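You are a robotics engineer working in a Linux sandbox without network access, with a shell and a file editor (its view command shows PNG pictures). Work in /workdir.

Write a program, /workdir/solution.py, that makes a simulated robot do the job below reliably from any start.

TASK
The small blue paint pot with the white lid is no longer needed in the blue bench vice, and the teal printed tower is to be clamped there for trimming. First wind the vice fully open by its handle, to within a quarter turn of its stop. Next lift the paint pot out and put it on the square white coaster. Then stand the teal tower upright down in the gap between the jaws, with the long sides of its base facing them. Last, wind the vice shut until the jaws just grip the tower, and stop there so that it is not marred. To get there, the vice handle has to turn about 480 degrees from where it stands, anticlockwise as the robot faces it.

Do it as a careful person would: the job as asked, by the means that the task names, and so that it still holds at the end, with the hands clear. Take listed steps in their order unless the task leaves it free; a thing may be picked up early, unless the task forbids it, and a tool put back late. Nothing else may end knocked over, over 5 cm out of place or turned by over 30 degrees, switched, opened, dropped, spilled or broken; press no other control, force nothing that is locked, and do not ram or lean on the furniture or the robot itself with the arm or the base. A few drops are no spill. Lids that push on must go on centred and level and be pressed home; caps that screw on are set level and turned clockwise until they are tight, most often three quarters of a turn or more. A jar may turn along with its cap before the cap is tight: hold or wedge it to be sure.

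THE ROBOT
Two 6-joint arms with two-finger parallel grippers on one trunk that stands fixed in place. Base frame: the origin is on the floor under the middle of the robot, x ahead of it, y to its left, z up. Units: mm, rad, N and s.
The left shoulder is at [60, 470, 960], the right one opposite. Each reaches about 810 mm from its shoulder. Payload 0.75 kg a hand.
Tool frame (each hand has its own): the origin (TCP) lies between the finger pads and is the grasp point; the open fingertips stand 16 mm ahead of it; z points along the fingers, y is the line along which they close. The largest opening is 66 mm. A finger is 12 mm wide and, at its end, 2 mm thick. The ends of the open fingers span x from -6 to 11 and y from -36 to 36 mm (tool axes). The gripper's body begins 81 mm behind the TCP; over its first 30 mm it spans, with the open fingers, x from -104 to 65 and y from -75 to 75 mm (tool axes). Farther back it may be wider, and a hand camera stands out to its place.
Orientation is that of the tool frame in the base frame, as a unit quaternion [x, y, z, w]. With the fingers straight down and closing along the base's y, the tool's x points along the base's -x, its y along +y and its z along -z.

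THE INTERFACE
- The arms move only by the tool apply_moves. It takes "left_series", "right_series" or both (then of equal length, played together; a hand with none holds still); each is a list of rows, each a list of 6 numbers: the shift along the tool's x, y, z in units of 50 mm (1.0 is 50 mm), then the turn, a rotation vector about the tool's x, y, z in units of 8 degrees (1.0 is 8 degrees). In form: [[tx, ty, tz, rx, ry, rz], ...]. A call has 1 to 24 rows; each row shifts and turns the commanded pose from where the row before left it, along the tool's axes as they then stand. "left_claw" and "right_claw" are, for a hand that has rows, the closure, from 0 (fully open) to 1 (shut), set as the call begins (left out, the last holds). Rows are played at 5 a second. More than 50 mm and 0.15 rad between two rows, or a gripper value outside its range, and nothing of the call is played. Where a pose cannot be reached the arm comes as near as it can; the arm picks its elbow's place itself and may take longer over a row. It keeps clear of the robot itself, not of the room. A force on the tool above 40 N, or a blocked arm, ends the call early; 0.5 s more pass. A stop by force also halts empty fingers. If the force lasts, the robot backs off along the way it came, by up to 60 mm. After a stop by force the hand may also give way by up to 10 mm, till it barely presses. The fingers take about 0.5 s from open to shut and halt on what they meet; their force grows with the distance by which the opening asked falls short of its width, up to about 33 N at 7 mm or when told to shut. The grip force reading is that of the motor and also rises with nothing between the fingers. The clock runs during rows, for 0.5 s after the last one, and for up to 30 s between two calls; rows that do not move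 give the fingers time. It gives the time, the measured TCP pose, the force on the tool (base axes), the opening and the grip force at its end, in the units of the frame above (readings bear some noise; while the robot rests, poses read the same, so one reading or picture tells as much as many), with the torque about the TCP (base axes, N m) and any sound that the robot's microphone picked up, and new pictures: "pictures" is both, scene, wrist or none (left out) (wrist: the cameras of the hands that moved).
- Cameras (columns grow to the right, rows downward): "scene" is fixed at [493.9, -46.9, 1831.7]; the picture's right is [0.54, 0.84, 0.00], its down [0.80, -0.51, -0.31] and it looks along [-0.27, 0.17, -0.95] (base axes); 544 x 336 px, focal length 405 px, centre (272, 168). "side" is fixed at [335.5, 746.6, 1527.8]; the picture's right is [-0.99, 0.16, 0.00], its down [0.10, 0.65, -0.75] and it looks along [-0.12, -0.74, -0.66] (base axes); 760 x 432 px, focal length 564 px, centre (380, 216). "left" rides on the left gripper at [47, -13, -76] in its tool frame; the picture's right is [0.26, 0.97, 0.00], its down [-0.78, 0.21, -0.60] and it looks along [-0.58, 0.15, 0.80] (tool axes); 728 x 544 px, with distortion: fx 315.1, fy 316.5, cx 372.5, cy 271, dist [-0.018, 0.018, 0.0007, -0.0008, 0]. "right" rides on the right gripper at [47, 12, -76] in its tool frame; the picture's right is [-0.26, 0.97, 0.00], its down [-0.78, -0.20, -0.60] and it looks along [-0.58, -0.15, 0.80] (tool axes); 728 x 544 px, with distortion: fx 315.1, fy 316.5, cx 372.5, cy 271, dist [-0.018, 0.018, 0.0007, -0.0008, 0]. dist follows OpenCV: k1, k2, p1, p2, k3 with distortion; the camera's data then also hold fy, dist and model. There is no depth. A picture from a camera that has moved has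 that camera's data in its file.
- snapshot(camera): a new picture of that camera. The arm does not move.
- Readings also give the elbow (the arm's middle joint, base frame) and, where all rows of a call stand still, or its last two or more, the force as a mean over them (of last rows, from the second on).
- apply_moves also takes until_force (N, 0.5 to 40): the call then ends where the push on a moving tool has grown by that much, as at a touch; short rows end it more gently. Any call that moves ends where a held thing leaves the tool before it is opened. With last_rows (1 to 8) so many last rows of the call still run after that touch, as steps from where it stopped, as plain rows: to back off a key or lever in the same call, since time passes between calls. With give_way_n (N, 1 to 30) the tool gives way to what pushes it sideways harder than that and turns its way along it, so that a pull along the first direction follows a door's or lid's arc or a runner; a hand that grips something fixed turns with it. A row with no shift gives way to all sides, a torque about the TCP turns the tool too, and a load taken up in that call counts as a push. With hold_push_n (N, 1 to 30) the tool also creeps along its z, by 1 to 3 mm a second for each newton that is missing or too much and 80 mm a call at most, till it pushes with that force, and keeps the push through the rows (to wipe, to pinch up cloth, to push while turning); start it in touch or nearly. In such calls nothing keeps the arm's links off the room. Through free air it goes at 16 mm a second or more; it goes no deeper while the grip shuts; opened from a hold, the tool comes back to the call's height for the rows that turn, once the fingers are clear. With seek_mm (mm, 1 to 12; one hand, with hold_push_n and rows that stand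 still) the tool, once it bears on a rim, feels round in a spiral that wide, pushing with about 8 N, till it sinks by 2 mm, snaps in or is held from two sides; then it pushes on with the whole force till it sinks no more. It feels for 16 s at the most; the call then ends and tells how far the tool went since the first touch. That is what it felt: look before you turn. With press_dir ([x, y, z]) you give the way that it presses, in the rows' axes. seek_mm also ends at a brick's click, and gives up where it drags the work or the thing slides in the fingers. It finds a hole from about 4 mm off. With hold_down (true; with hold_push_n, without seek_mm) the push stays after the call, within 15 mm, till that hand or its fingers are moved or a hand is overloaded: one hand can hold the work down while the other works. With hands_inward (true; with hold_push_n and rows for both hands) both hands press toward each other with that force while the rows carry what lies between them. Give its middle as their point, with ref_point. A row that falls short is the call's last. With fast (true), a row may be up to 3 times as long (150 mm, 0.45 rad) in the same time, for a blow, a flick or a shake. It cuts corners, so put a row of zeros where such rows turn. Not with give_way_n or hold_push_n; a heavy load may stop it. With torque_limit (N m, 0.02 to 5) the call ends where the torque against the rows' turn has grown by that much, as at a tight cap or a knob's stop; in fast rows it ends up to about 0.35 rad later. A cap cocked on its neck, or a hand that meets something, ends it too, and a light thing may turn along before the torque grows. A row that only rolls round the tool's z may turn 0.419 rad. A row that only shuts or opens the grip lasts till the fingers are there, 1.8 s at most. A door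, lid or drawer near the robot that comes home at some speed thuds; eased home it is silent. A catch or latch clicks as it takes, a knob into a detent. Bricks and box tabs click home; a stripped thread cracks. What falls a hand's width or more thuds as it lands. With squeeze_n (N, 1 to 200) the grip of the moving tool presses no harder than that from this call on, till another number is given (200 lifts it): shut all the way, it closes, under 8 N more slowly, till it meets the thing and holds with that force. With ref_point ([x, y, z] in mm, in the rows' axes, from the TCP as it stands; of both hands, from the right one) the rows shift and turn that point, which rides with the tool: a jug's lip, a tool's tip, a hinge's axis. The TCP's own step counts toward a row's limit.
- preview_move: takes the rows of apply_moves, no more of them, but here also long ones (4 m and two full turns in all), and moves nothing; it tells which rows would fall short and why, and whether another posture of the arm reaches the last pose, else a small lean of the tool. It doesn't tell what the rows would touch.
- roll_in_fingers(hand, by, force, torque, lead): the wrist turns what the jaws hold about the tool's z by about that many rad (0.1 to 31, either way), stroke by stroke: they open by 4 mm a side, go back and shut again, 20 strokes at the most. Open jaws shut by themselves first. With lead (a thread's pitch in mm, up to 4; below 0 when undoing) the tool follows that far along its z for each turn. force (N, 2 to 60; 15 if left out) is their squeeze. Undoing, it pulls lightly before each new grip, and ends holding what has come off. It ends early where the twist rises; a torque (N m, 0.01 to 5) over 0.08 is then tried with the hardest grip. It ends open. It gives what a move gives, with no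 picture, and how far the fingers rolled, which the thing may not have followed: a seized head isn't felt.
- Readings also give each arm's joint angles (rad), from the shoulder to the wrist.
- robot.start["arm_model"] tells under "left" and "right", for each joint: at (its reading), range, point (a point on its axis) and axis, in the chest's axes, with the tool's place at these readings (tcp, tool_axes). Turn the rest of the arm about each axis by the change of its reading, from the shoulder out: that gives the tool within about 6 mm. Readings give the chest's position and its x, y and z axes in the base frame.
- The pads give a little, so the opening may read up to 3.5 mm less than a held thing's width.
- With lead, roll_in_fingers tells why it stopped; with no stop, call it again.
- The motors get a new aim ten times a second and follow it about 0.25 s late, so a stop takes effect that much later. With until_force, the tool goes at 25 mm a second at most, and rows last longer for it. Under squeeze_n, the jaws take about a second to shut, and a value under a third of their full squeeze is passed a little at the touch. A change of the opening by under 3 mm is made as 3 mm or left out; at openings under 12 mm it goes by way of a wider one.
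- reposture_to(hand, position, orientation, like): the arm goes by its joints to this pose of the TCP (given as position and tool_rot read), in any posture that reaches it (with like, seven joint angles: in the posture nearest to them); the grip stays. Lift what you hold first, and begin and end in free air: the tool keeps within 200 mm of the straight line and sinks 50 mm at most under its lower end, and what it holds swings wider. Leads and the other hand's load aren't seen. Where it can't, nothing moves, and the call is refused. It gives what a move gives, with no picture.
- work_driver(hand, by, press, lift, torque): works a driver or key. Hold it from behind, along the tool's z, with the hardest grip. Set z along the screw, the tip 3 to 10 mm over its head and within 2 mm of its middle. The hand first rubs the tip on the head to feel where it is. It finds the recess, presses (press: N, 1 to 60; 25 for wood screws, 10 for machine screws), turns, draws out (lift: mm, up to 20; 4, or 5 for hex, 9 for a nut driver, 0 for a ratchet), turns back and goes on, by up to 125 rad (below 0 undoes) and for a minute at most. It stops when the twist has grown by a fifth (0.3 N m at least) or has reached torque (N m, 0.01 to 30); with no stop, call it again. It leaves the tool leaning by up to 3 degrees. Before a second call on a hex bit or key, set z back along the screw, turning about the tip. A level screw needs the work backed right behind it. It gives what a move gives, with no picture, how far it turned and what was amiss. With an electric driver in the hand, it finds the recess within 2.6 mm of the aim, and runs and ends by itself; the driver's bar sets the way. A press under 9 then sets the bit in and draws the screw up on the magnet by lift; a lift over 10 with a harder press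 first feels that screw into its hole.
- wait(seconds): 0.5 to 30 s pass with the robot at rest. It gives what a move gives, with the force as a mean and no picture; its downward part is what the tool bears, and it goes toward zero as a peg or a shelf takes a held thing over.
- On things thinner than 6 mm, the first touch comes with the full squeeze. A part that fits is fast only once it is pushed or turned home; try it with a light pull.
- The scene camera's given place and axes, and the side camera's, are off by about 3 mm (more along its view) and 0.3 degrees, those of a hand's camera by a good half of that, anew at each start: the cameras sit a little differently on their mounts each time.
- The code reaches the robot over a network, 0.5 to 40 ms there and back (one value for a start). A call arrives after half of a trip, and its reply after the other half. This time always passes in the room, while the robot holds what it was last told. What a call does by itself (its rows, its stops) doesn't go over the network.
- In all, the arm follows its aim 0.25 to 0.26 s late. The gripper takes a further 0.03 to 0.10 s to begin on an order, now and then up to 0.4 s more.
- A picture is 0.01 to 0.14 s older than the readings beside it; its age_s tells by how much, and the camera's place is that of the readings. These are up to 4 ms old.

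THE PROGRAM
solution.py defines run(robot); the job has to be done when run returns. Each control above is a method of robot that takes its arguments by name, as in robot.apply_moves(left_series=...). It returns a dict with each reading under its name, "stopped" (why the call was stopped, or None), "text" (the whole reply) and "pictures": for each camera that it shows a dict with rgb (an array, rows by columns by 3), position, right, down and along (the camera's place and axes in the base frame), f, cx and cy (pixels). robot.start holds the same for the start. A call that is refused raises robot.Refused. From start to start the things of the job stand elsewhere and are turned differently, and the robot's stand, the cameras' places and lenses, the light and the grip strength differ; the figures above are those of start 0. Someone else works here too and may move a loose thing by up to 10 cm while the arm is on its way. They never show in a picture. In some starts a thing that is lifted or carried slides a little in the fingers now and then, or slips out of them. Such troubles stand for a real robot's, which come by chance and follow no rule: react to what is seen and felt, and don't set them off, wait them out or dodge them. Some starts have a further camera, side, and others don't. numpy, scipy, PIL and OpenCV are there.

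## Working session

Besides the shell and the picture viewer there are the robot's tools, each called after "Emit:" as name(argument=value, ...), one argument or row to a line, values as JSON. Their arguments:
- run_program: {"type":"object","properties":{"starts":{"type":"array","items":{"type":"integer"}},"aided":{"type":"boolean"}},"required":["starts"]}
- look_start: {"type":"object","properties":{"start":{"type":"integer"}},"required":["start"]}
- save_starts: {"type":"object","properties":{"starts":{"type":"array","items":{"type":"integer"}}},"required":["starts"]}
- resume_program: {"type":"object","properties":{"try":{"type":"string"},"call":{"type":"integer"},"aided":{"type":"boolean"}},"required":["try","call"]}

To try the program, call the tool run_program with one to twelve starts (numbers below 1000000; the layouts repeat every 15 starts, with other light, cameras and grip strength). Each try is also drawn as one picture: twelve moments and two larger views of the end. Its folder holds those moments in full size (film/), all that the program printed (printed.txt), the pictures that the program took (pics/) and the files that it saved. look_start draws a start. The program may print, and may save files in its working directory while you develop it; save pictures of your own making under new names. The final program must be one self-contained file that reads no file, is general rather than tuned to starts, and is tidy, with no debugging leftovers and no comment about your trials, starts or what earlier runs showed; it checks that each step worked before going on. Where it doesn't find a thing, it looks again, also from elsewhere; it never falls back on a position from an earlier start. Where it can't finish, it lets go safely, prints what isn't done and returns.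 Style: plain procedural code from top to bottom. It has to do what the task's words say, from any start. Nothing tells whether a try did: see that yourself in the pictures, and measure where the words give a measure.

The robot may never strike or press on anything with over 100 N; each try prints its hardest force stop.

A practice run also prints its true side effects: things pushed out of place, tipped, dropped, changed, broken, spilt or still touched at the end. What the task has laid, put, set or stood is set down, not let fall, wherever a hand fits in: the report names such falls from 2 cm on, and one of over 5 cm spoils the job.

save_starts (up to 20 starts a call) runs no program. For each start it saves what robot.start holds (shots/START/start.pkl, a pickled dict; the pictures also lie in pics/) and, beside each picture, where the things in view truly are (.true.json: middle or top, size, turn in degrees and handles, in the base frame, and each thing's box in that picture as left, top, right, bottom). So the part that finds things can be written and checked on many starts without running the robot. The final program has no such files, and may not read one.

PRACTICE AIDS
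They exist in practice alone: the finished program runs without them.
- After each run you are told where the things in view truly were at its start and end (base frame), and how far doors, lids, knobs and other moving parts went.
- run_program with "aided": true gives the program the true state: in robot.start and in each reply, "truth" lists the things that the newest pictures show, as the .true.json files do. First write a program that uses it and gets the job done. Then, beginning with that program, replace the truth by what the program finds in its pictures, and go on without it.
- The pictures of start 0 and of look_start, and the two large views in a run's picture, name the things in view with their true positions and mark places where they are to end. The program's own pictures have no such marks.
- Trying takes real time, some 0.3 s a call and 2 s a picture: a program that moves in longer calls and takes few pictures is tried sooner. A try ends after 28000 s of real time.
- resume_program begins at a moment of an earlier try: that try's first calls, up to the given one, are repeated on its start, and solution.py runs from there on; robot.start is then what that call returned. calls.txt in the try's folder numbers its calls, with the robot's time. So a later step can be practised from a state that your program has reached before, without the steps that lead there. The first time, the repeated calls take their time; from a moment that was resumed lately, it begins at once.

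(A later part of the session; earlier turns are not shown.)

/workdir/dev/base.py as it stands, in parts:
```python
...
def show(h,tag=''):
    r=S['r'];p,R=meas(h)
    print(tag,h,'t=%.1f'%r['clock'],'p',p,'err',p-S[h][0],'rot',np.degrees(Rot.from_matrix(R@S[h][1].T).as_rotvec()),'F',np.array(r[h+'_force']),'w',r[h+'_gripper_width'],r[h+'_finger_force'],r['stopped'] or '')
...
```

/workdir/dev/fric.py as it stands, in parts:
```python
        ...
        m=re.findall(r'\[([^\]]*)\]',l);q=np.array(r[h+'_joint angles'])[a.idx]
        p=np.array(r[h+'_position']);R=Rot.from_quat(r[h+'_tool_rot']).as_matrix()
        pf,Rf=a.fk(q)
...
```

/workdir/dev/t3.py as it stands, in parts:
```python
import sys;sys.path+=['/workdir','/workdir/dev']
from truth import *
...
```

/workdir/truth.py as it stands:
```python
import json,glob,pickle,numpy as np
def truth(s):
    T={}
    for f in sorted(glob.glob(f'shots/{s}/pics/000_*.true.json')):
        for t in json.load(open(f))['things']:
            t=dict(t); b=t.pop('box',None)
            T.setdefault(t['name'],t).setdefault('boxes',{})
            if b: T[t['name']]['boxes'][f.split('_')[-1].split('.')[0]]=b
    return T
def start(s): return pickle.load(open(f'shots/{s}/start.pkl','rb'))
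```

View /workdir/v/m.png

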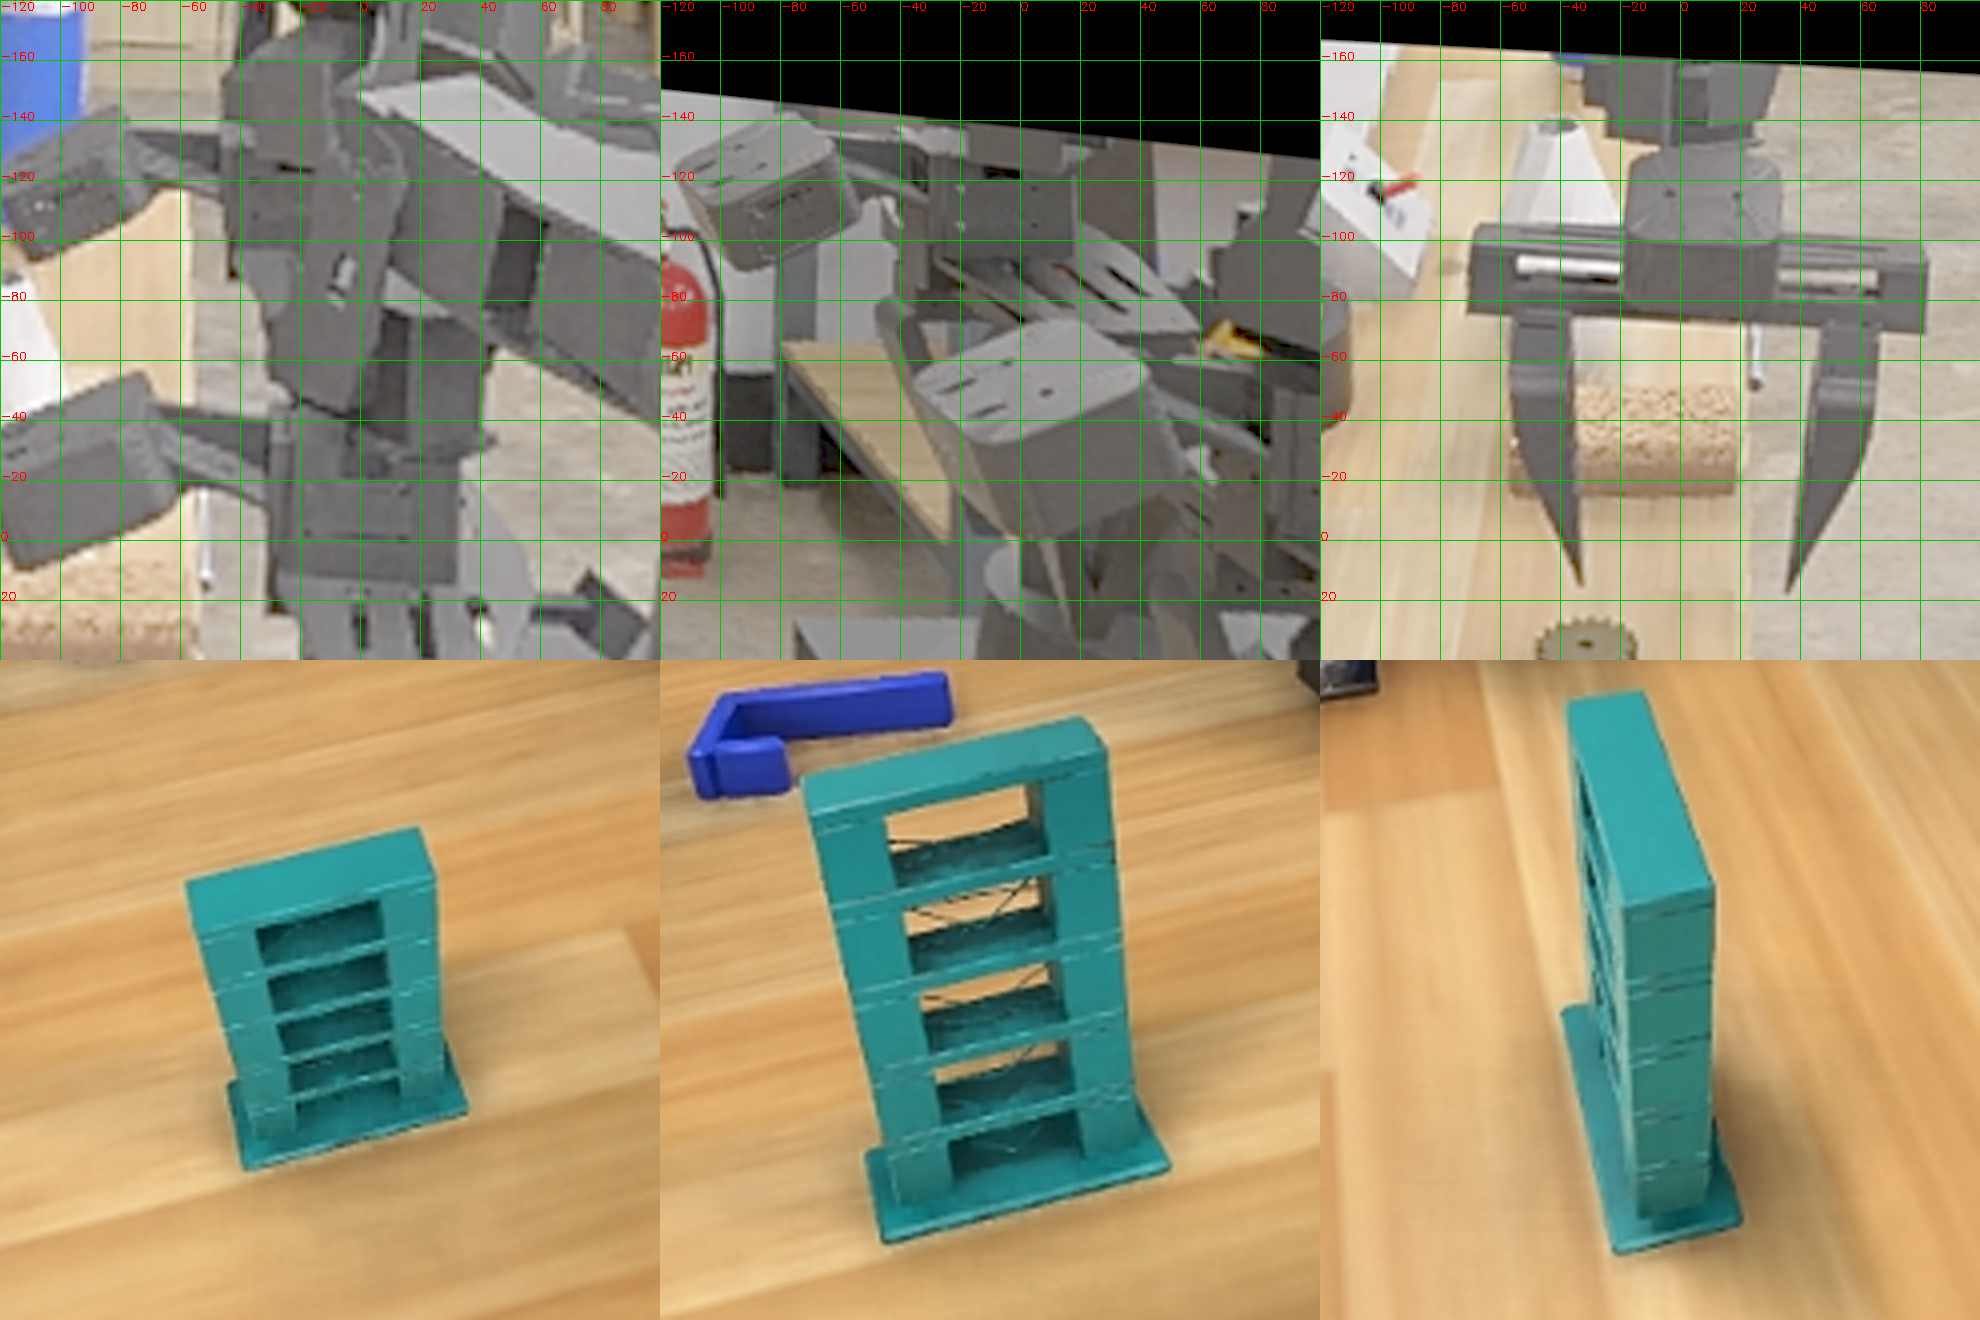

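```bash
cd /workdir; mkdir -p src; cat > src/a_shapes.py <<'E'
"""Open the bench vice, put the paint pot on the coaster and clamp the tower in the vice.

Poses are 4 x 4 matrices in mm; angles are in degrees. Unless a name says otherwise, poses are in
the bench frame: its origin lies on the bench top under the middle of the fixed jaw's face, x runs
along the spindle away from the handle, and z is up. Things are found by fitting their shapes to
the pictures, and each sight of the vice also corrects the readings of the arm that took it.
"""
import itertools

import cv2
import numpy as np
from scipy.spatial import ConvexHull
from scipy.spatial.transform import Rotation

HANDS = ("left", "right")
TO_OPEN = 480.0         # turn of the handle from where it stands to its stop
OPEN_GAP = 42.0         # between the jaws at the stop
FEED = 6.0 / 360        # travel of the jaw for a degree of the handle
SPINDLE_Z, GAP_FLOOR, JAW_TOP = 58.0, 68.0, 114.5
CRANK_ARM, KNOB_X = 60.0, -167.0
POT_RADIUS, POT_HALF = 20.0, 31.7
TOWER_BASE, TOWER_HALF = 22.0, 39.0
COASTER_TOP = 6.0


# ---------------------------------------------------------------- geometry

def frame(shift=(0, 0, 0), turn=(0, 0, 0)):
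    pose = np.eye(4)
    pose[:3, :3] = cv2.Rodrigues(np.radians(np.array(turn, float)))[0]
    pose[:3, 3] = shift
    return pose


def inverse(pose):
    return np.linalg.inv(pose)


def carry(pose, points):
    return points @ np.swapaxes(pose[..., :3, :3], -1, -2) + pose[..., None, :3, 3]


def nudged(pose, change):
    """The pose shifted and turned about its own origin, along the outer axes."""
    moved = frame(turn=change[3:6]) @ pose
    moved[:3, 3] = pose[:3, 3] + change[:3]
    return moved


def shifted(pose, shift):
    return frame(shift) @ pose


def difference(pose, origin):
    """The change for which nudged(origin, change) is the pose."""
    turn = Rotation.from_matrix(pose[:3, :3] @ origin[:3, :3].T).as_rotvec(degrees=True)
    return np.r_[pose[:3, 3] - origin[:3, 3], turn]


def slopes(function, x, step=0.01):
    value = function(x)
    return value, np.array([(function(x + d) - value) / step for d in np.eye(len(x)) * step]).T


def lean_of(pose):
    return np.degrees(np.arccos(np.clip(pose[2, 2], -1, 1)))


# ---------------------------------------------------------------- shapes

def block(x0, x1, half, z0, z1, bevel=0.0):
    middle = np.array([(x0 + x1) / 2, 0, (z0 + z1) / 2])
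    size = np.array([(x1 - x0) / 2, half, (z1 - z0) / 2])
    signs = np.array(list(itertools.product((-1, 1), repeat=3)))
    return np.unique(np.vstack([middle + signs * (size - bevel * (1 - e)) for e in np.eye(3)]), axis=0)


def lathe(profile, axis=2, at=(0, 0, 0), sides=24):
    a = np.arange(sides) * 2 * np.pi / sides
    rings = [np.c_[r * np.cos(a), r * np.sin(a), np.full(sides, h)] for r, h in profile]
    return np.roll(np.vstack(rings), axis - 2, axis=1) + at


def rounded(x0, x1, half, radius, levels):
    corners = [(x1 - radius, half - radius), (x0 + radius, half - radius),
               (x0 + radius, radius - half), (x1 - radius, radius - half)]
    return np.array([(x + (radius - inset) * np.cos(a), y + (radius - inset) * np.sin(a), z)
                     for inset, z in levels for quarter, (x, y) in enumerate(corners)
                     for a in (quarter + np.linspace(0, 1, 5)) * np.pi / 2])


def solid(colour, corners, step=2.5):
    """A convex part: its faces, and points along its edges with the two faces that meet there."""
    hull = ConvexHull(corners)
    normals, rows = hull.equations[:, :3], []
    for i, neighbours in enumerate(hull.neighbors):
        for k, j in enumerate(neighbours):
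            if j > i and normals[i] @ normals[j] < 0.9995:
                a, b = corners[np.delete(hull.simplices[i], k)]
                length = np.linalg.norm(b - a)
                count = max(1, round(length / step))
                rows += [np.r_[a + (b - a) * (m + 0.5) / count, (b - a) / length, normals[i], normals[j],
                               length / count] for m in range(count)]
    rows = np.array(rows)
    return dict(colour=colour, corners=corners, faces=np.unique(hull.equations.round(4), axis=0),
                at=rows[:, :3], along=rows[:, 3:6], one=rows[:, 6:9], other=rows[:, 9:12], length=rows[:, 12],
                sharp=(rows[:, 6:9] * rows[:, 9:12]).sum(1) < 0.8)


SHAPES = {
    "vice": [solid("blue", block(3.7, 32.3, 49.8, 69, JAW_TOP, 5.2)),
             solid("blue", block(4.2, 114.2, 31.6, 15.6, 69.7, 7)),
             solid("blue", rounded(-35, 103.3, 54.5, 25, [(0, 0), (0, 11), (5, 16.2)])),
             solid("steel", block(0.2, 3.6, 49.8, 70, JAW_TOP)),
             solid("steel", block(42, 104.3, 25, 70, 82.5)),
             solid("steel", block(-27.5, -4, 78.2, 0, 2)),
             solid("steel", block(72, 95.5, 78.2, 0, 2))],
    "jaw": [solid("blue", block(-71, -45.3, 49.8, 69, JAW_TOP, 5.2)),
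            solid("blue", block(-76, -46, 30, 25, 69.8, 5.2)),
            solid("steel", block(-45.3, -OPEN_GAP, 49.8, 70, JAW_TOP)),
            solid("steel", block(-55, 20, 16.4, 38.4, GAP_FLOOR))],
    "crank": [solid("steel", lathe([(10, -156.3), (10, -70)], 0)),
              solid("steel", lathe([(5, -CRANK_ARM), (5, CRANK_ARM)], 1, (-146.2, 0, 0), 16)),
              solid("steel", lathe([(8 * np.sin(a), CRANK_ARM + 8 * np.cos(a)) for a in np.linspace(0.15, 3, 9)],
                                   1, (-146.2, 0, 0), 16)),
              solid("black", lathe([(8.9, -191.7), (8.9, -142)], 0, (0, -CRANK_ARM, 0)))],
    "pot": [solid("paint", lathe([(17.8, -POT_HALF), (20.2, -28.8), (20.2, 9)])),
            solid("white", lathe([(20.2, 9), (20.2, 14.4), (17.2, 18.8)])),
            solid("white", lathe([(19.7, 18.8), (19.7, POT_HALF)]))],
    "tower": [solid("teal", block(-5, 5, 20, -36.5, TOWER_HALF)),
              solid("teal", block(-TOWER_BASE / 2, TOWER_BASE / 2, 25, -TOWER_HALF, -36.5))],
    "coaster": [solid("white", rounded(-47.5, 47.5, 47.5, 10, [(0, -COASTER_TOP), (0, 0)]))],
}
VICE = ("vice", "jaw", "crank")

# Sections of a finger: z, then its spans in x and, from the face of its tip, in y (tool axes).
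FINGER = [(16, (-6, 9), (0, 3)), (-20, (-18, 18), (3, 22)), (-55, (-30, 30), (7, 28)), (-80, (-20, 20), (7, 28))]
# Spans in x, y and z of the gripper's rail, its two camera mounts and the wrist.
BODY = [((-30, 30), (-76, 76), (-105, -76)), ((-116, -30), (-27, 27), (-140, -84)),
        ((30, 65), (-30, 30), (-111, -76)), ((-38, 38), (-38, 38), (-230, -105))]


def finger_points(opening, levels):
    table = np.array([(z, *xs, *ys) for z, xs, ys in FINGER[::-1]], float)
    x0, x1, y0, y1 = [np.interp(levels, table[:, 0], table[:, k]) for k in range(1, 5)]
    return np.vstack([np.c_[x, y + opening / 2, levels] for x in (x0, (x0 + x1) / 2, x1) for y in (y0, y1)])


def hand_points(opening):
    finger = finger_points(opening, np.arange(16, -81, -8.0))
    body = [list(itertools.product(*[np.linspace(a, b, 2 + (b - a) // 30) for a, b in box])) for box in BODY]
    return np.vstack([finger, finger * [1, -1, 1]] + body)


def vice_poses(wound):
    """Poses of the vice's parts with the handle wound in so far from its open stop."""
    return {"vice": np.eye(4), "jaw": frame((wound * FEED, 0, 0)),
            "crank": frame((wound * FEED, 0, SPINDLE_Z), (wound, 0, 0))}


def knob_at(wound):
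    return (vice_poses(wound)["crank"] @ [KNOB_X, -CRANK_ARM, 0, 1])[:3]


def distance_to(name, pose, points):
    local = (points - pose[:3, 3]) @ pose[:3, :3]
    gaps = []
    for part in SHAPES[name]:
        outside = np.maximum(part["corners"].min(0) - local, local - part["corners"].max(0))
        gaps.append(np.linalg.norm(np.maximum(outside, 0), axis=-1) + np.minimum(outside.max(-1), 0))
    return np.min(gaps, axis=0)
E
cat > src/b_vision.py <<'E'


# ---------------------------------------------------------------- pictures

def ramp(value, low, high):
    return np.clip((value - low) / (high - low), 0, 1)


def make_view(picture):
    """An undistorted picture with its lens, its camera's given pose and a map for each colour."""
    lens = np.array([[picture["f"], 0, picture["cx"]], [0, picture.get("fy", picture["f"]), picture["cy"]], [0, 0, 1.0]])
    rgb = np.ascontiguousarray(picture["rgb"], np.uint8)
    hidden = np.zeros(rgb.shape[:2], np.uint8)
    if "dist" in picture:
        rgb = cv2.undistort(rgb, lens, np.array(picture["dist"], float))
        hidden = 1 - cv2.undistort(hidden + 1, lens, np.array(picture["dist"], float))
    lens[:2, 2] -= 0.5
    given = frame(picture["position"])
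    given[:3, :3] = Rotation.from_matrix(np.c_[picture["right"], picture["down"], picture["along"]]).as_matrix()
    smooth = cv2.GaussianBlur(rgb.astype(np.float32) / 255, (0, 0), 0.7)
    hue, saturation, value = cv2.split(cv2.cvtColor(smooth, cv2.COLOR_RGB2HSV))
    lit = ramp(value * saturation, 0.02, 0.06)
    blue = ramp(abs(hue - 230), 38, 24) * lit
    wood = (abs(hue - 32) < 14) & (saturation > 0.25) & (value > 0.4)
    wood_saturation, wood_value = [np.median(m[wood]) if wood.sum() > 500 else usual
                                   for m, usual in ((saturation, 0.5), (value, 0.8))]
    colours = {"blue": blue * ramp(saturation, 0.12, 0.38),
               "paint": blue * ramp(saturation, 0.58, 0.72) * ramp(value, 0.2, 0.35),
               "teal": ramp(abs(hue - 175), 35, 20) * lit * ramp(saturation, 0.15, 0.45),
               "white": ramp(saturation / wood_saturation, 0.65, 0.35) * ramp(value / wood_value, 0.55, 0.75)}
    return dict(lens=lens, given=given, rgb=rgb, tone=np.sqrt(smooth), colours=colours, hidden=hidden,
                dark=(value < 0.36) & (saturation < 0.3))


def hide_fingers(view, tool, opening):
    to_camera = inverse(view["given"]) @ tool
    for side, levels in itertools.product((-1, 1), ([16, -20], [-20, -55, -70])):
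        points = carry(to_camera, finger_points(opening, np.array(levels, float)) * [1, side, 1])
        points[:, 2] = np.maximum(points[:, 2], 5)
        cv2.fillConvexPoly(view["hidden"], cv2.convexHull(project(view, points).astype(np.int32)), 1)
    near = cv2.dilate(view["hidden"], np.ones((25, 25), np.uint8))
    view["hidden"] = cv2.dilate(near & view["dark"], np.ones((5, 5), np.uint8))


def project(view, points):
    return points[:, :2] / points[:, 2:] * np.diag(view["lens"])[:2] + view["lens"][:2, 2]


def rays_at(view, pixels):
    return np.c_[(pixels - view["lens"][:2, 2]) / np.diag(view["lens"])[:2], np.ones(len(pixels))]


def pick(image, pixels):
    pixels = pixels.astype(np.float32)
    return cv2.remap(image, pixels[..., 0], pixels[..., 1], cv2.INTER_LINEAR, borderMode=cv2.BORDER_REPLICATE)


def depths(part, pose, rays):
    """How deep each of the camera's rays goes before it meets the part."""
    normals = part["faces"][:, :3] @ pose[:3, :3].T
    towards = rays @ normals.T
    crossing = (normals @ pose[:3, 3] - part["faces"][:, 3]) / np.where(abs(towards) < 1e-9, 1e-9, towards)
    enter = np.where(towards < 0, crossing, -np.inf).max(1)
    leave = np.where(towards >= 0, crossing, np.inf).min(1)
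    return np.where((enter < leave) & (leave > 0), enter, np.inf)


def visible_edges(view, poses, names):
    """Points on the edges of the named things that no thing hides; poses are in the camera's frame."""
    columns = []
    for name in names:
        pose = poses[name]
        for part in SHAPES[name]:
            sight = part["at"] + pose[:3, 3] @ pose[:3, :3]
            one, other = [(sight * part[face]).sum(1) < 0 for face in ("one", "other")]
            points = carry(pose, part["at"])
            k = np.flatnonzero(((one != other) | (one & part["sharp"])) & (points[:, 2] > 20))
            pixels = project(view, points[k])
            along = project(view, points[k] + part["along"][k] @ pose[:3, :3].T) - pixels
            outward = project(view, points[k] + 0.1 * (part["one"] + part["other"])[k] @ pose[:3, :3].T) - pixels
            scale = np.linalg.norm(along, axis=1) + 1e-9
            normal = np.c_[-along[:, 1], along[:, 0]] / scale[:, None]
            columns.append(dict(name=np.full(len(k), name), colour=np.full(len(k), part["colour"]), at=part["at"][k],
                                pixel=pixels, depth=points[k, 2], rim=(one != other)[k],
                                normal=normal * np.where((normal * outward).sum(1) < 0, -1, 1)[:, None],
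                                weight=np.minimum(scale * part["length"][k] / 3, 1.5)))
    edges = {key: np.concatenate([c[key] for c in columns]) for key in columns[0]}
    parts = [(part, pose) for name, pose in poses.items() for part in SHAPES[name]]
    rays = rays_at(view, edges["pixel"])
    keep = np.min([depths(part, pose, rays) for part, pose in parts], axis=0) > edges["depth"] - 0.7
    keep &= ((edges["pixel"] > 4) & (edges["pixel"] < np.array(view["hidden"].shape[::-1]) - 5)).all(1)
    keep[keep] = view["hidden"][tuple(edges["pixel"][keep, ::-1].astype(int).T)] == 0
    edges = {key: value[keep] for key, value in edges.items()}
    rays = rays_at(view, edges["pixel"] + 2.5 * edges["normal"])
    behind = np.array([depths(part, pose, rays) for part, pose in parts])
    colours = np.array([part["colour"] for part, _ in parts])
    edges["beyond"] = np.where(np.isinf(behind.min(0)), "", colours[behind.argmin(0)])
    return edges


def match_edges(view, edges, reach):
    """For each edge point, how far along its normal the picture has such an edge, and how clearly."""
    if len(edges["at"]) == 0:
        return np.zeros(0), np.zeros(0)
    steps = np.arange(-reach - 1, reach + 1.01, 0.5)
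    pixels = edges["pixel"][:, None] + steps[:, None] * edges["normal"][:, None]
    tone = pick(view["tone"], pixels)
    contrast = np.linalg.norm(tone[:, 4:] - tone[:, :-4], axis=2) / 0.12
    contrast = 0.6 * contrast / np.sqrt(1 + contrast ** 2 / 2)
    score, keyed = contrast, np.zeros(len(contrast), bool)
    for key, members in (("blue", ("blue", "paint")), ("teal", ("teal",)), ("white", ("white",))):
        sign = (np.isin(edges["colour"], members) * 1.0 - np.isin(edges["beyond"], members)) * edges["rim"] * ~keyed
        if sign.any():
            colour = pick(view["colours"][key], pixels)
            fall = np.maximum((colour[:, :-4] - colour[:, 4:]) * sign[:, None] / 0.25, 0)
            agreed = contrast * np.minimum(0.15 + fall, 1) * 1.5 + 0.05 * np.minimum(fall, 2)
            score = np.where(sign[:, None] != 0, agreed, score)
            keyed |= sign != 0
    steps = steps[2:-2]
    score = (score + 1e-6) * (pick(view["hidden"], pixels[:, 2:-2]) == 0)
    before, middle, after = score[:, :-2], score[:, 1:-1], score[:, 2:]
    peak = (middle >= before) & (middle > after) & (before > 0) & (after > 0)
    best = np.arange(len(score)), (middle * peak * np.exp(-(steps[1:-1] / reach) ** 2)).argmax(1)
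    bend = np.minimum(before[best] - 2 * middle[best] + after[best], -1e-6)
    offset = steps[1:-1][best[1]] + 0.25 * (before[best] - after[best]) / bend * peak[best]
    return offset, np.clip(middle[best] - 0.08, 0, 1) * peak[best]


def support(view, poses, names):
    """How much of the things' outline is in sight, and what share of that the picture bears out."""
    edges = visible_edges(view, poses, names)
    offset, clearness = match_edges(view, edges, 2.5)
    weight = edges["weight"] * edges["rim"] * (edges["beyond"] != edges["colour"])
    return weight.sum(), (weight * np.minimum(clearness / 0.3, 1) * (abs(offset) < 1.6)).sum() / (weight.sum() + 1e-6)


def fit(views, names, place, x, spread, reaches, expected=None):
    """Adjust x till the edges of the things at place(x, view) lie on those in the pictures.

    Returns x and the information that the pictures alone give about it.
    """
    x = np.array(x, float)
    expected = np.zeros(len(x)) if expected is None else np.array(expected, float)
    prior = inverse(spread) if np.ndim(spread) == 2 else np.diag(1.0 / np.square(spread))
    information = np.zeros_like(prior)
    for reach in reaches:
        sets = [visible_edges(view, place(x, view), names) for view in views]
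        matches = [match_edges(view, edges, reach) for view, edges in zip(views, sets)]
        weight = np.concatenate([edges["weight"] * clearness for edges, (_, clearness) in zip(sets, matches)])
        if weight.sum() < 3:
            break

        def misses(trial):
            out = []
            for view, edges, (offset, _) in zip(views, sets, matches):
                poses, points = place(trial, view), np.zeros_like(edges["at"])
                for name in names:
                    points[edges["name"] == name] = carry(poses[name], edges["at"][edges["name"] == name])
                out.append(((project(view, points) - edges["pixel"]) * edges["normal"]).sum(1) - offset)
            return np.concatenate(out)

        miss, jacobian = slopes(misses, x)
        for tightness in (0.6, 0.36, 0.24, 0.18):
            scale = max(0.6, reach * tightness)
            trust = weight / (1 + (miss / scale) ** 2) ** 2 / (10 * scale ** 2)
            information = jacobian.T @ (jacobian * trust[:, None])
            step = -np.linalg.solve(information + prior, jacobian.T @ (trust * miss) + prior @ (x - expected))
            x, miss = x + step, miss + jacobian @ step
    return x, information


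def evidence_of(view):
    """For each colour, 1 where the picture has it, -1 where it has another and 0 where it cannot tell."""
    shown = 1 - np.maximum(view["hidden"], view["dark"] * 0.7)
    evidence = {key: 2 * colour - 1 for key, colour in view["colours"].items()}
    evidence["paint"] = np.maximum(evidence["paint"], view["colours"]["white"] - 1)
    evidence["teal"] = np.maximum(evidence["teal"], -0.6)
    return {key: (value * shown).astype(np.float32) for key, value in evidence.items()}


def best_cover(view, evidence, poses, reach):
    """The shift in the picture at which the things cover most of their colours, its score and their area."""
    parts = [(part["colour"], carry(pose, part["corners"])) for name, pose in poses.items() for part in SHAPES[name]]
    if min(points[:, 2].min() for _, points in parts) < 15:
        return np.zeros(2), -np.inf, 1
    outlines = [(colour, project(view, points)) for colour, points in sorted(parts, key=lambda p: -p[1][:, 2].mean())]
    pixels = np.vstack([outline for colour, outline in outlines if colour in evidence])
    low = np.floor(np.maximum(pixels.min(0), -reach)).astype(int)
    size = np.ceil(np.minimum(pixels.max(0), np.array(view["hidden"].shape[::-1]) + reach)).astype(int) + 1 - low
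    if size.min() < 2:
        return np.zeros(2), -np.inf, 1
    keys = [key for key in evidence if any(colour == key for colour, _ in outlines)]
    labels = np.zeros(size[::-1], np.uint8)
    for colour, outline in outlines:
        hull = cv2.convexHull(np.round((outline - low) * 8).astype(np.int32))
        cv2.fillConvexPoly(labels, hull, keys.index(colour) + 1 if colour in keys else 0, shift=3)
    window = np.float32([[1, 0, reach - low[0]], [0, 1, reach - low[1]]])
    scores = sum(cv2.matchTemplate(cv2.warpAffine(evidence[key], window, tuple(map(int, size + 2 * reach))),
                                   np.float32(labels == k + 1), cv2.TM_CCORR) for k, key in enumerate(keys))
    _, score, _, place = cv2.minMaxLoc(scores)
    return np.array(place, float) - reach, score, max(1, (labels > 0).sum())


def blobs(view, colour, least):
    """Middles and areas of the picture's patches of a colour, the largest first."""
    mask = np.uint8((view["colours"][colour] > 0.5) & (view["hidden"] == 0))
    mask = cv2.morphologyEx(mask, cv2.MORPH_CLOSE, np.ones((3, 3), np.uint8))
    _, _, stats, middles = cv2.connectedComponentsWithStats(mask)
    return [(middles[k], stats[k, 4]) for k in 1 + np.argsort(-stats[1:, 4]) if stats[k, 4] >= least]


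def at_height(view, camera, pixel, height):
    """Where the ray through a pixel comes down to this height; far off if it does not."""
    ray = camera[:3, :3] @ rays_at(view, np.array([pixel]))[0]
    return camera[:3, 3] + ray * max(camera[2, 3] - height, 1) / max(-ray[2], 0.02)


def place_by_colour(view, camera, evidence, poses_at, stance, pixel, reach):
    """Stand a thing at its stance's height on the ray through a pixel and slide it onto its colours."""
    pose = stance.copy()
    pose[:3, 3] = at_height(view, camera, pixel, stance[2, 3])
    shift, score, area = best_cover(view, evidence, poses_at(inverse(camera) @ pose), reach)
    pose[:3, 3] = at_height(view, camera, pixel + shift, stance[2, 3])
    return score, score / area, pose


# ---------------------------------------------------------------- finding the vice

def vice_in(bench, wound):
    """Poses of the vice's parts in the frame in which the bench has this pose."""
    return {name: bench @ pose for name, pose in vice_poses(wound).items()}


def find_bench(views):
    """The bench frame in the base frame, from the fixed cameras, and how well they bear it out."""
    middle, guesses = frame((20, 0, 60)), []
    for view in views:
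        evidence = {"blue": evidence_of(view)["blue"]}
        for pixel, _ in blobs(view, "blue", 300)[:4]:
            tried = [place_by_colour(view, view["given"], evidence, lambda p: vice_in(p @ inverse(middle), TO_OPEN),
                                     frame((0, 0, height), (0, 0, yaw)), pixel, 16)
                     for height in range(760, 1081, 40) for yaw in range(-60, 61, 10)]
            guesses += [(share, pose @ inverse(middle)) for _, share, pose in sorted(tried, key=lambda t: -t[0])[:2]]
    best = (None, 0)
    for _, guess in sorted(guesses, key=lambda g: -g[0])[:6]:
        def place(x, view):
            k = 4 + 6 * [v is view for v in views].index(True)
            bench = nudged(guess, np.r_[x[:3], 0, 0, x[3]])
            return vice_in(inverse(nudged(view["given"], x[k:k + 6])) @ bench, TO_OPEN)

        spread = [30, 30, 40, 10] + [3, 3, 4, 0.3, 0.3, 0.3] * len(views)
        x, _ = fit(views, ("vice", "jaw"), place, np.zeros(len(spread)), spread, (10, 8, 6, 4, 3, 2.5, 2))
        shares = [share * min(1, seen / 60) for seen, share in (support(v, place(x, v), ("vice", "jaw")) for v in views)]
        if np.mean(shares) > best[1]:
            best = (nudged(guess, np.r_[x[:3], 0, 0, x[3]]), np.mean(shares))
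    return best


def find_wound(views, cameras, others, about, within):
    """How far the handle is wound in, taken to lie within so many degrees of a value."""
    def poses_for(wound, view):
        camera = cameras[[v is view for v in views].index(True)]
        return {name: inverse(camera) @ pose for name, pose in {**vice_poses(wound), **others}.items()}

    def backing(wound):
        return sum(seen * (share - 0.35) for seen, share in (support(v, poses_for(wound, v), ("crank",)) for v in views))

    guess = max(np.arange(about - within, about + within + 1, 3.0), key=backing)
    x, _ = fit(views, ("crank",), lambda x, view: poses_for(x[0], view), [guess], [5], (4, 3, 2), [guess])
    return x[0], backing(x[0])


# ---------------------------------------------------------------- finding loose things

def stances_of(name):
    """The ways a thing can come to rest, as poses with the height of its origin."""
    def stance(height, yaw, tilt):
        return frame((0, 0, height), (0, 0, yaw)) @ frame(turn=(0, tilt, 0))

    if name == "coaster":
        return [stance(COASTER_TOP, yaw, 0) for yaw in range(0, 90, 10)]
    if name == "tower":
        return ([stance(floor + TOWER_HALF, yaw, 0) for floor in (0, GAP_FLOOR) for yaw in range(0, 180, 12)]
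                + [stance(8, yaw, 94.5) for yaw in range(0, 360, 15)]
                + [stance(22.5, yaw, 93.8) @ frame(turn=(0, 0, 90)) for yaw in range(0, 360, 15)]
                + [stance(JAW_TOP + 8, yaw, 90) for yaw in range(0, 360, 20)])
    return ([stance(floor + POT_HALF, 0, tilt) for floor in (3, GAP_FLOOR) for tilt in (0, 180)]
            + [stance(floor + POT_RADIUS, yaw, 90) for floor in (0, GAP_FLOOR) for yaw in range(0, 360, 20)]
            + [stance(height, yaw, tilt) for height, tilt in ((118, 25), (128, 50), (133, 72), (135, 95))
               for yaw in range(0, 360, 30)])


def refine(views, name, guess, others, spread, reaches=(10, 7, 5, 3, 2.5)):
    """Fit a thing near a guess. Returns its pose, how much of it is in sight and the share borne out."""
    def place(x, view):
        return {key: inverse(view["camera"]) @ pose for key, pose in {**others, name: guess @ frame(x[:3], x[3:])}.items()}

    x, _ = fit(views, (name,), place, np.zeros(6), spread, reaches)
    seen, share = np.array([support(view, place(x, view), (name,)) for view in views]).T
    return guess @ frame(x[:3], x[3:]), seen.sum(), seen @ share / (seen.sum() + 1e-6)


def freedom(name, pose):
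    """How far a resting thing's pose may differ from a guess, along and about its own axes."""
    if name == "pot":
        return [10, 10, 10, 12, 12, 0.01]
    up = abs(pose[2, :3])
    on_bench = pose[2, 3] < TOWER_HALF + 10
    return np.r_[12 - (9 if on_bench else 4) * up, (1.0 if on_bench else 6) + 14 * up]


def search(view, name, others):
    """Look for a thing anywhere on the bench near the vice. Returns its pose or None."""
    colour = SHAPES[name][0]["colour"]
    evidence = {key: value for key, value in evidence_of(view).items() if key in [p["colour"] for p in SHAPES[name]]}
    guesses = []
    for pixel, area in blobs(view, colour, 25)[:12]:
        spot = at_height(view, view["camera"], pixel, 40)
        pixels_per_mm = view["lens"][0, 0] / np.linalg.norm(spot - view["camera"][:3, 3])
        if not (-160 < spot[0] < 330 and abs(spot[1]) < 440) or area < (2500 if name == "coaster" else 150) * pixels_per_mm ** 2:
            continue
        tried = [place_by_colour(view, view["camera"], evidence, lambda p: {name: p}, stance, pixel,
                                 int(4 + 22 * pixels_per_mm)) for stance in stances_of(name)]
        tried = [t for t in tried if t[2][2, 3] < 60 or distance_to("vice", np.eye(4), t[2][:3, 3]) < 50]
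        guesses += [t for t in sorted(tried, key=lambda t: -t[0])[:4] if t[1] > 0.2]
    best, best_score = None, 0
    for _, _, guess in sorted(guesses, key=lambda g: -g[1])[:8]:
        pose, seen, share = refine([view], name, guess, others, freedom(name, guess))
        _, cover, area = best_cover(view, evidence, {name: inverse(view["camera"]) @ pose}, 1)
        if seen > 12 and share > 0.55 and cover > 0.25 * area and share * cover > best_score:
            best, best_score = pose, share * cover
    return best
E
cat > dev/show.py <<'E'
import sys;sys.path+=['/workdir','/workdir/dev']
import glob
exec(''.join(open(f).read() for f in sorted(glob.glob('/workdir/src/[a-y]_*.py'))))
from truth import truth,start
import pickle,time
np.set_printoptions(precision=1,suppress=True,linewidth=220)
def draw(v,poses,names=None,size=500,box=None,text=''):
    e=visible_edges(v,poses,names or list(poses))
    if box is None and len(e['pixel']):
        lo,hi=e['pixel'].min(0),e['pixel'].max(0);c=(lo+hi)/2;w=max(60,int((hi-lo).max()*1.1+16))
    elif box is None: c=np.array(v['rgb'].shape[1::-1])/2;w=v['rgb'].shape[1]
    else: c=np.array(box[:2],float);w=box[2]
    s=size/w
    M=np.array([[s,0,size/2-s*c[0]],[0,s,size/2-s*c[1]]])
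    im=(255*(v['rgb']/255.)**.75).astype(np.uint8);im[v['hidden']>0,0]//=2
    im=cv2.warpAffine(im,M,(size,size),flags=cv2.INTER_CUBIC)
    for u,r in zip(e['pixel'],e['rim']):
        cv2.circle(im,tuple(((M[:,:2]@u+M[:,2])*8).astype(int)),8,(255,0,0) if r else (0,255,0),-1,cv2.LINE_AA,3)
    cv2.putText(im,text,(3,14),0,.5,(255,255,0),1)
    return im[...,::-1]
def sheet(ims,cols,out='/workdir/v/m.png'):
    ims=list(ims)
    while len(ims)%cols: ims.append(ims[0]*0)
    cv2.imwrite(out,np.vstack([np.hstack(ims[i:i+cols]) for i in range(0,len(ims),cols)]))
E
cat > dev/t4.py <<'E'
exec(open('/workdir/dev/show.py').read())
ims=[]
for s in map(int,sys.argv[2:]):
    d=start(s);T=truth(s);V=np.array(T['vice jaw']['centre'])+[25,0,-68];t0=time.time()
    views=[make_view(d['pictures'][c]) for c in sys.argv[1].split(',') if c in d['pictures']]
    B,sh=find_bench(views)
    out=[s,'bench',difference(B,frame(V))[[0,1,2,5]],round(sh,2)]
    for v in views: v['camera']=inverse(B)@v['given']
    others=vice_poses(480)
    for name,key in(('pot','settled paint pot'),('tower','stringy test tower'),('coaster','blank coaster')):
        p=search(views[0],name,others)
        out+=[name,None if p is None else np.r_[(B@p)[:3,3]-T[key]['centre'],lean_of(p)]]
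        if p is not None: others[name]=p
    print(*out,'%.1fs'%(time.time()-t0))
    ims.append(draw(views[0],{k:inverse(views[0]['camera'])@p for k,p in others.items()},size=400,text=str(s)))
sheet(ims,5)
E
python3 dev/t4.py scene $(seq 0 14)
```

```text
0 bench [5.3 2.7 3.2 0.2] 0.88 pot [ 4.4  1.   2.4 70.3] tower [3.6 3.2 3.1 0.1] coaster [4.1 3.2 6.4 0. ] 1.2s
1 bench [ 2.3 -1.6 -6.9  0.3] 0.84 pot [ 1.2 -1.1 -7.5 72.1] tower [ 0.5 -1.3 -6.9  0. ] coaster [ 1.5 -0.6 -3.8  0. ] 0.6s
2 bench [ 8.7 -2.  -8.3  0.2] 0.81 pot [ 7.2 -1.1 -8.6 70.7] tower None coaster [ 7.7 -0.5 -5.   0. ] 0.8s
3 bench [ 3.1 -0.6 -7.7 -0.2] 0.79 pot None tower [ 0.5 -1.9 -7.7  0.1] coaster [ 2.7  2.4 -4.5  0.1] 0.9s
4 bench [-1.3  7.3 -9.6 -0.1] 0.85 pot [ -2.    6.3 -11.   71.5] tower None coaster [-1.9  9.3 -6.5  0. ] 0.8s
5 bench [10.5 -1.1 -9.5 -0.3] 0.8 pot [ 10.5  -1.1 -10.6  72.8] tower [ 9.4 -4.1 -9.5  0. ] coaster [10.3  0.9 -6.2  0. ] 1.3s
6 bench [4.2 1.5 2.  0.2] 0.85 pot [ 3.   1.8  1.8 71.5] tower [3.3 0.4 1.9 0. ] coaster [1.5 2.4 5.3 0.1] 1.0s
7 bench [ 2.3 -1.1 -5.5 -0.1] 0.85 pot [ 1.4 -1.6 -5.8 71.5] tower None coaster [ 1.8  1.6 -2.3  0. ] 1.2s
8 bench [ 4.8 -5.5 -1.  -0.4] 0.71 pot [ 3.7 -5.6 -1.1 72. ] tower [ 4.3 -7.  -1.   0.1] coaster [ 3.8 -5.2  2.4  0. ] 1.0s
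9 bench [  3.7   1.3 -13.1  -0.2] 0.79 pot [  2.5   1.8 -13.8  70.3] tower [  1.8   0.6 -13.1   0. ] coaster [  2.1   3.7 -10.    0. ] 0.6s
10 bench [ 308.9 -470.1 -159.4   50.2] 0.26 pot None tower [  47.8    7.1 -159.4    0. ] coaster None 0.4s
11 bench [ -1.8   2.9 -15.3   0.5] 0.8 pot [ -2.3   2.4 -16.3  70. ] tower [ -2.9   2.  -15.3   0. ] coaster [ -3.2   5.1 -12.2   0. ] 0.6s
12 bench [ 2.9 -3.1  1.3  0. ] 0.82 pot [ 2.6 -3.2  1.1 73.2] tower [ 3.3 -3.2  1.2  0.1] coaster [ 2.5 -3.5  4.3  0. ] 0.7s
13 bench [-10.1  -0.6 -21.    0.1] 0.86 pot [-10.5  -2.  -21.7  71.3] tower None coaster [-11.4   1.8 -17.8   0.1] 0.9s
14 bench [-3.5  0.9 -3.6 -0. ] 0.81 pot [-4.5  2.1 -4.1 72.4] tower [-5.7  0.5 -3.7  0.1] coaster [-5.6  3.2 -0.3  0.1] 0.9s
```

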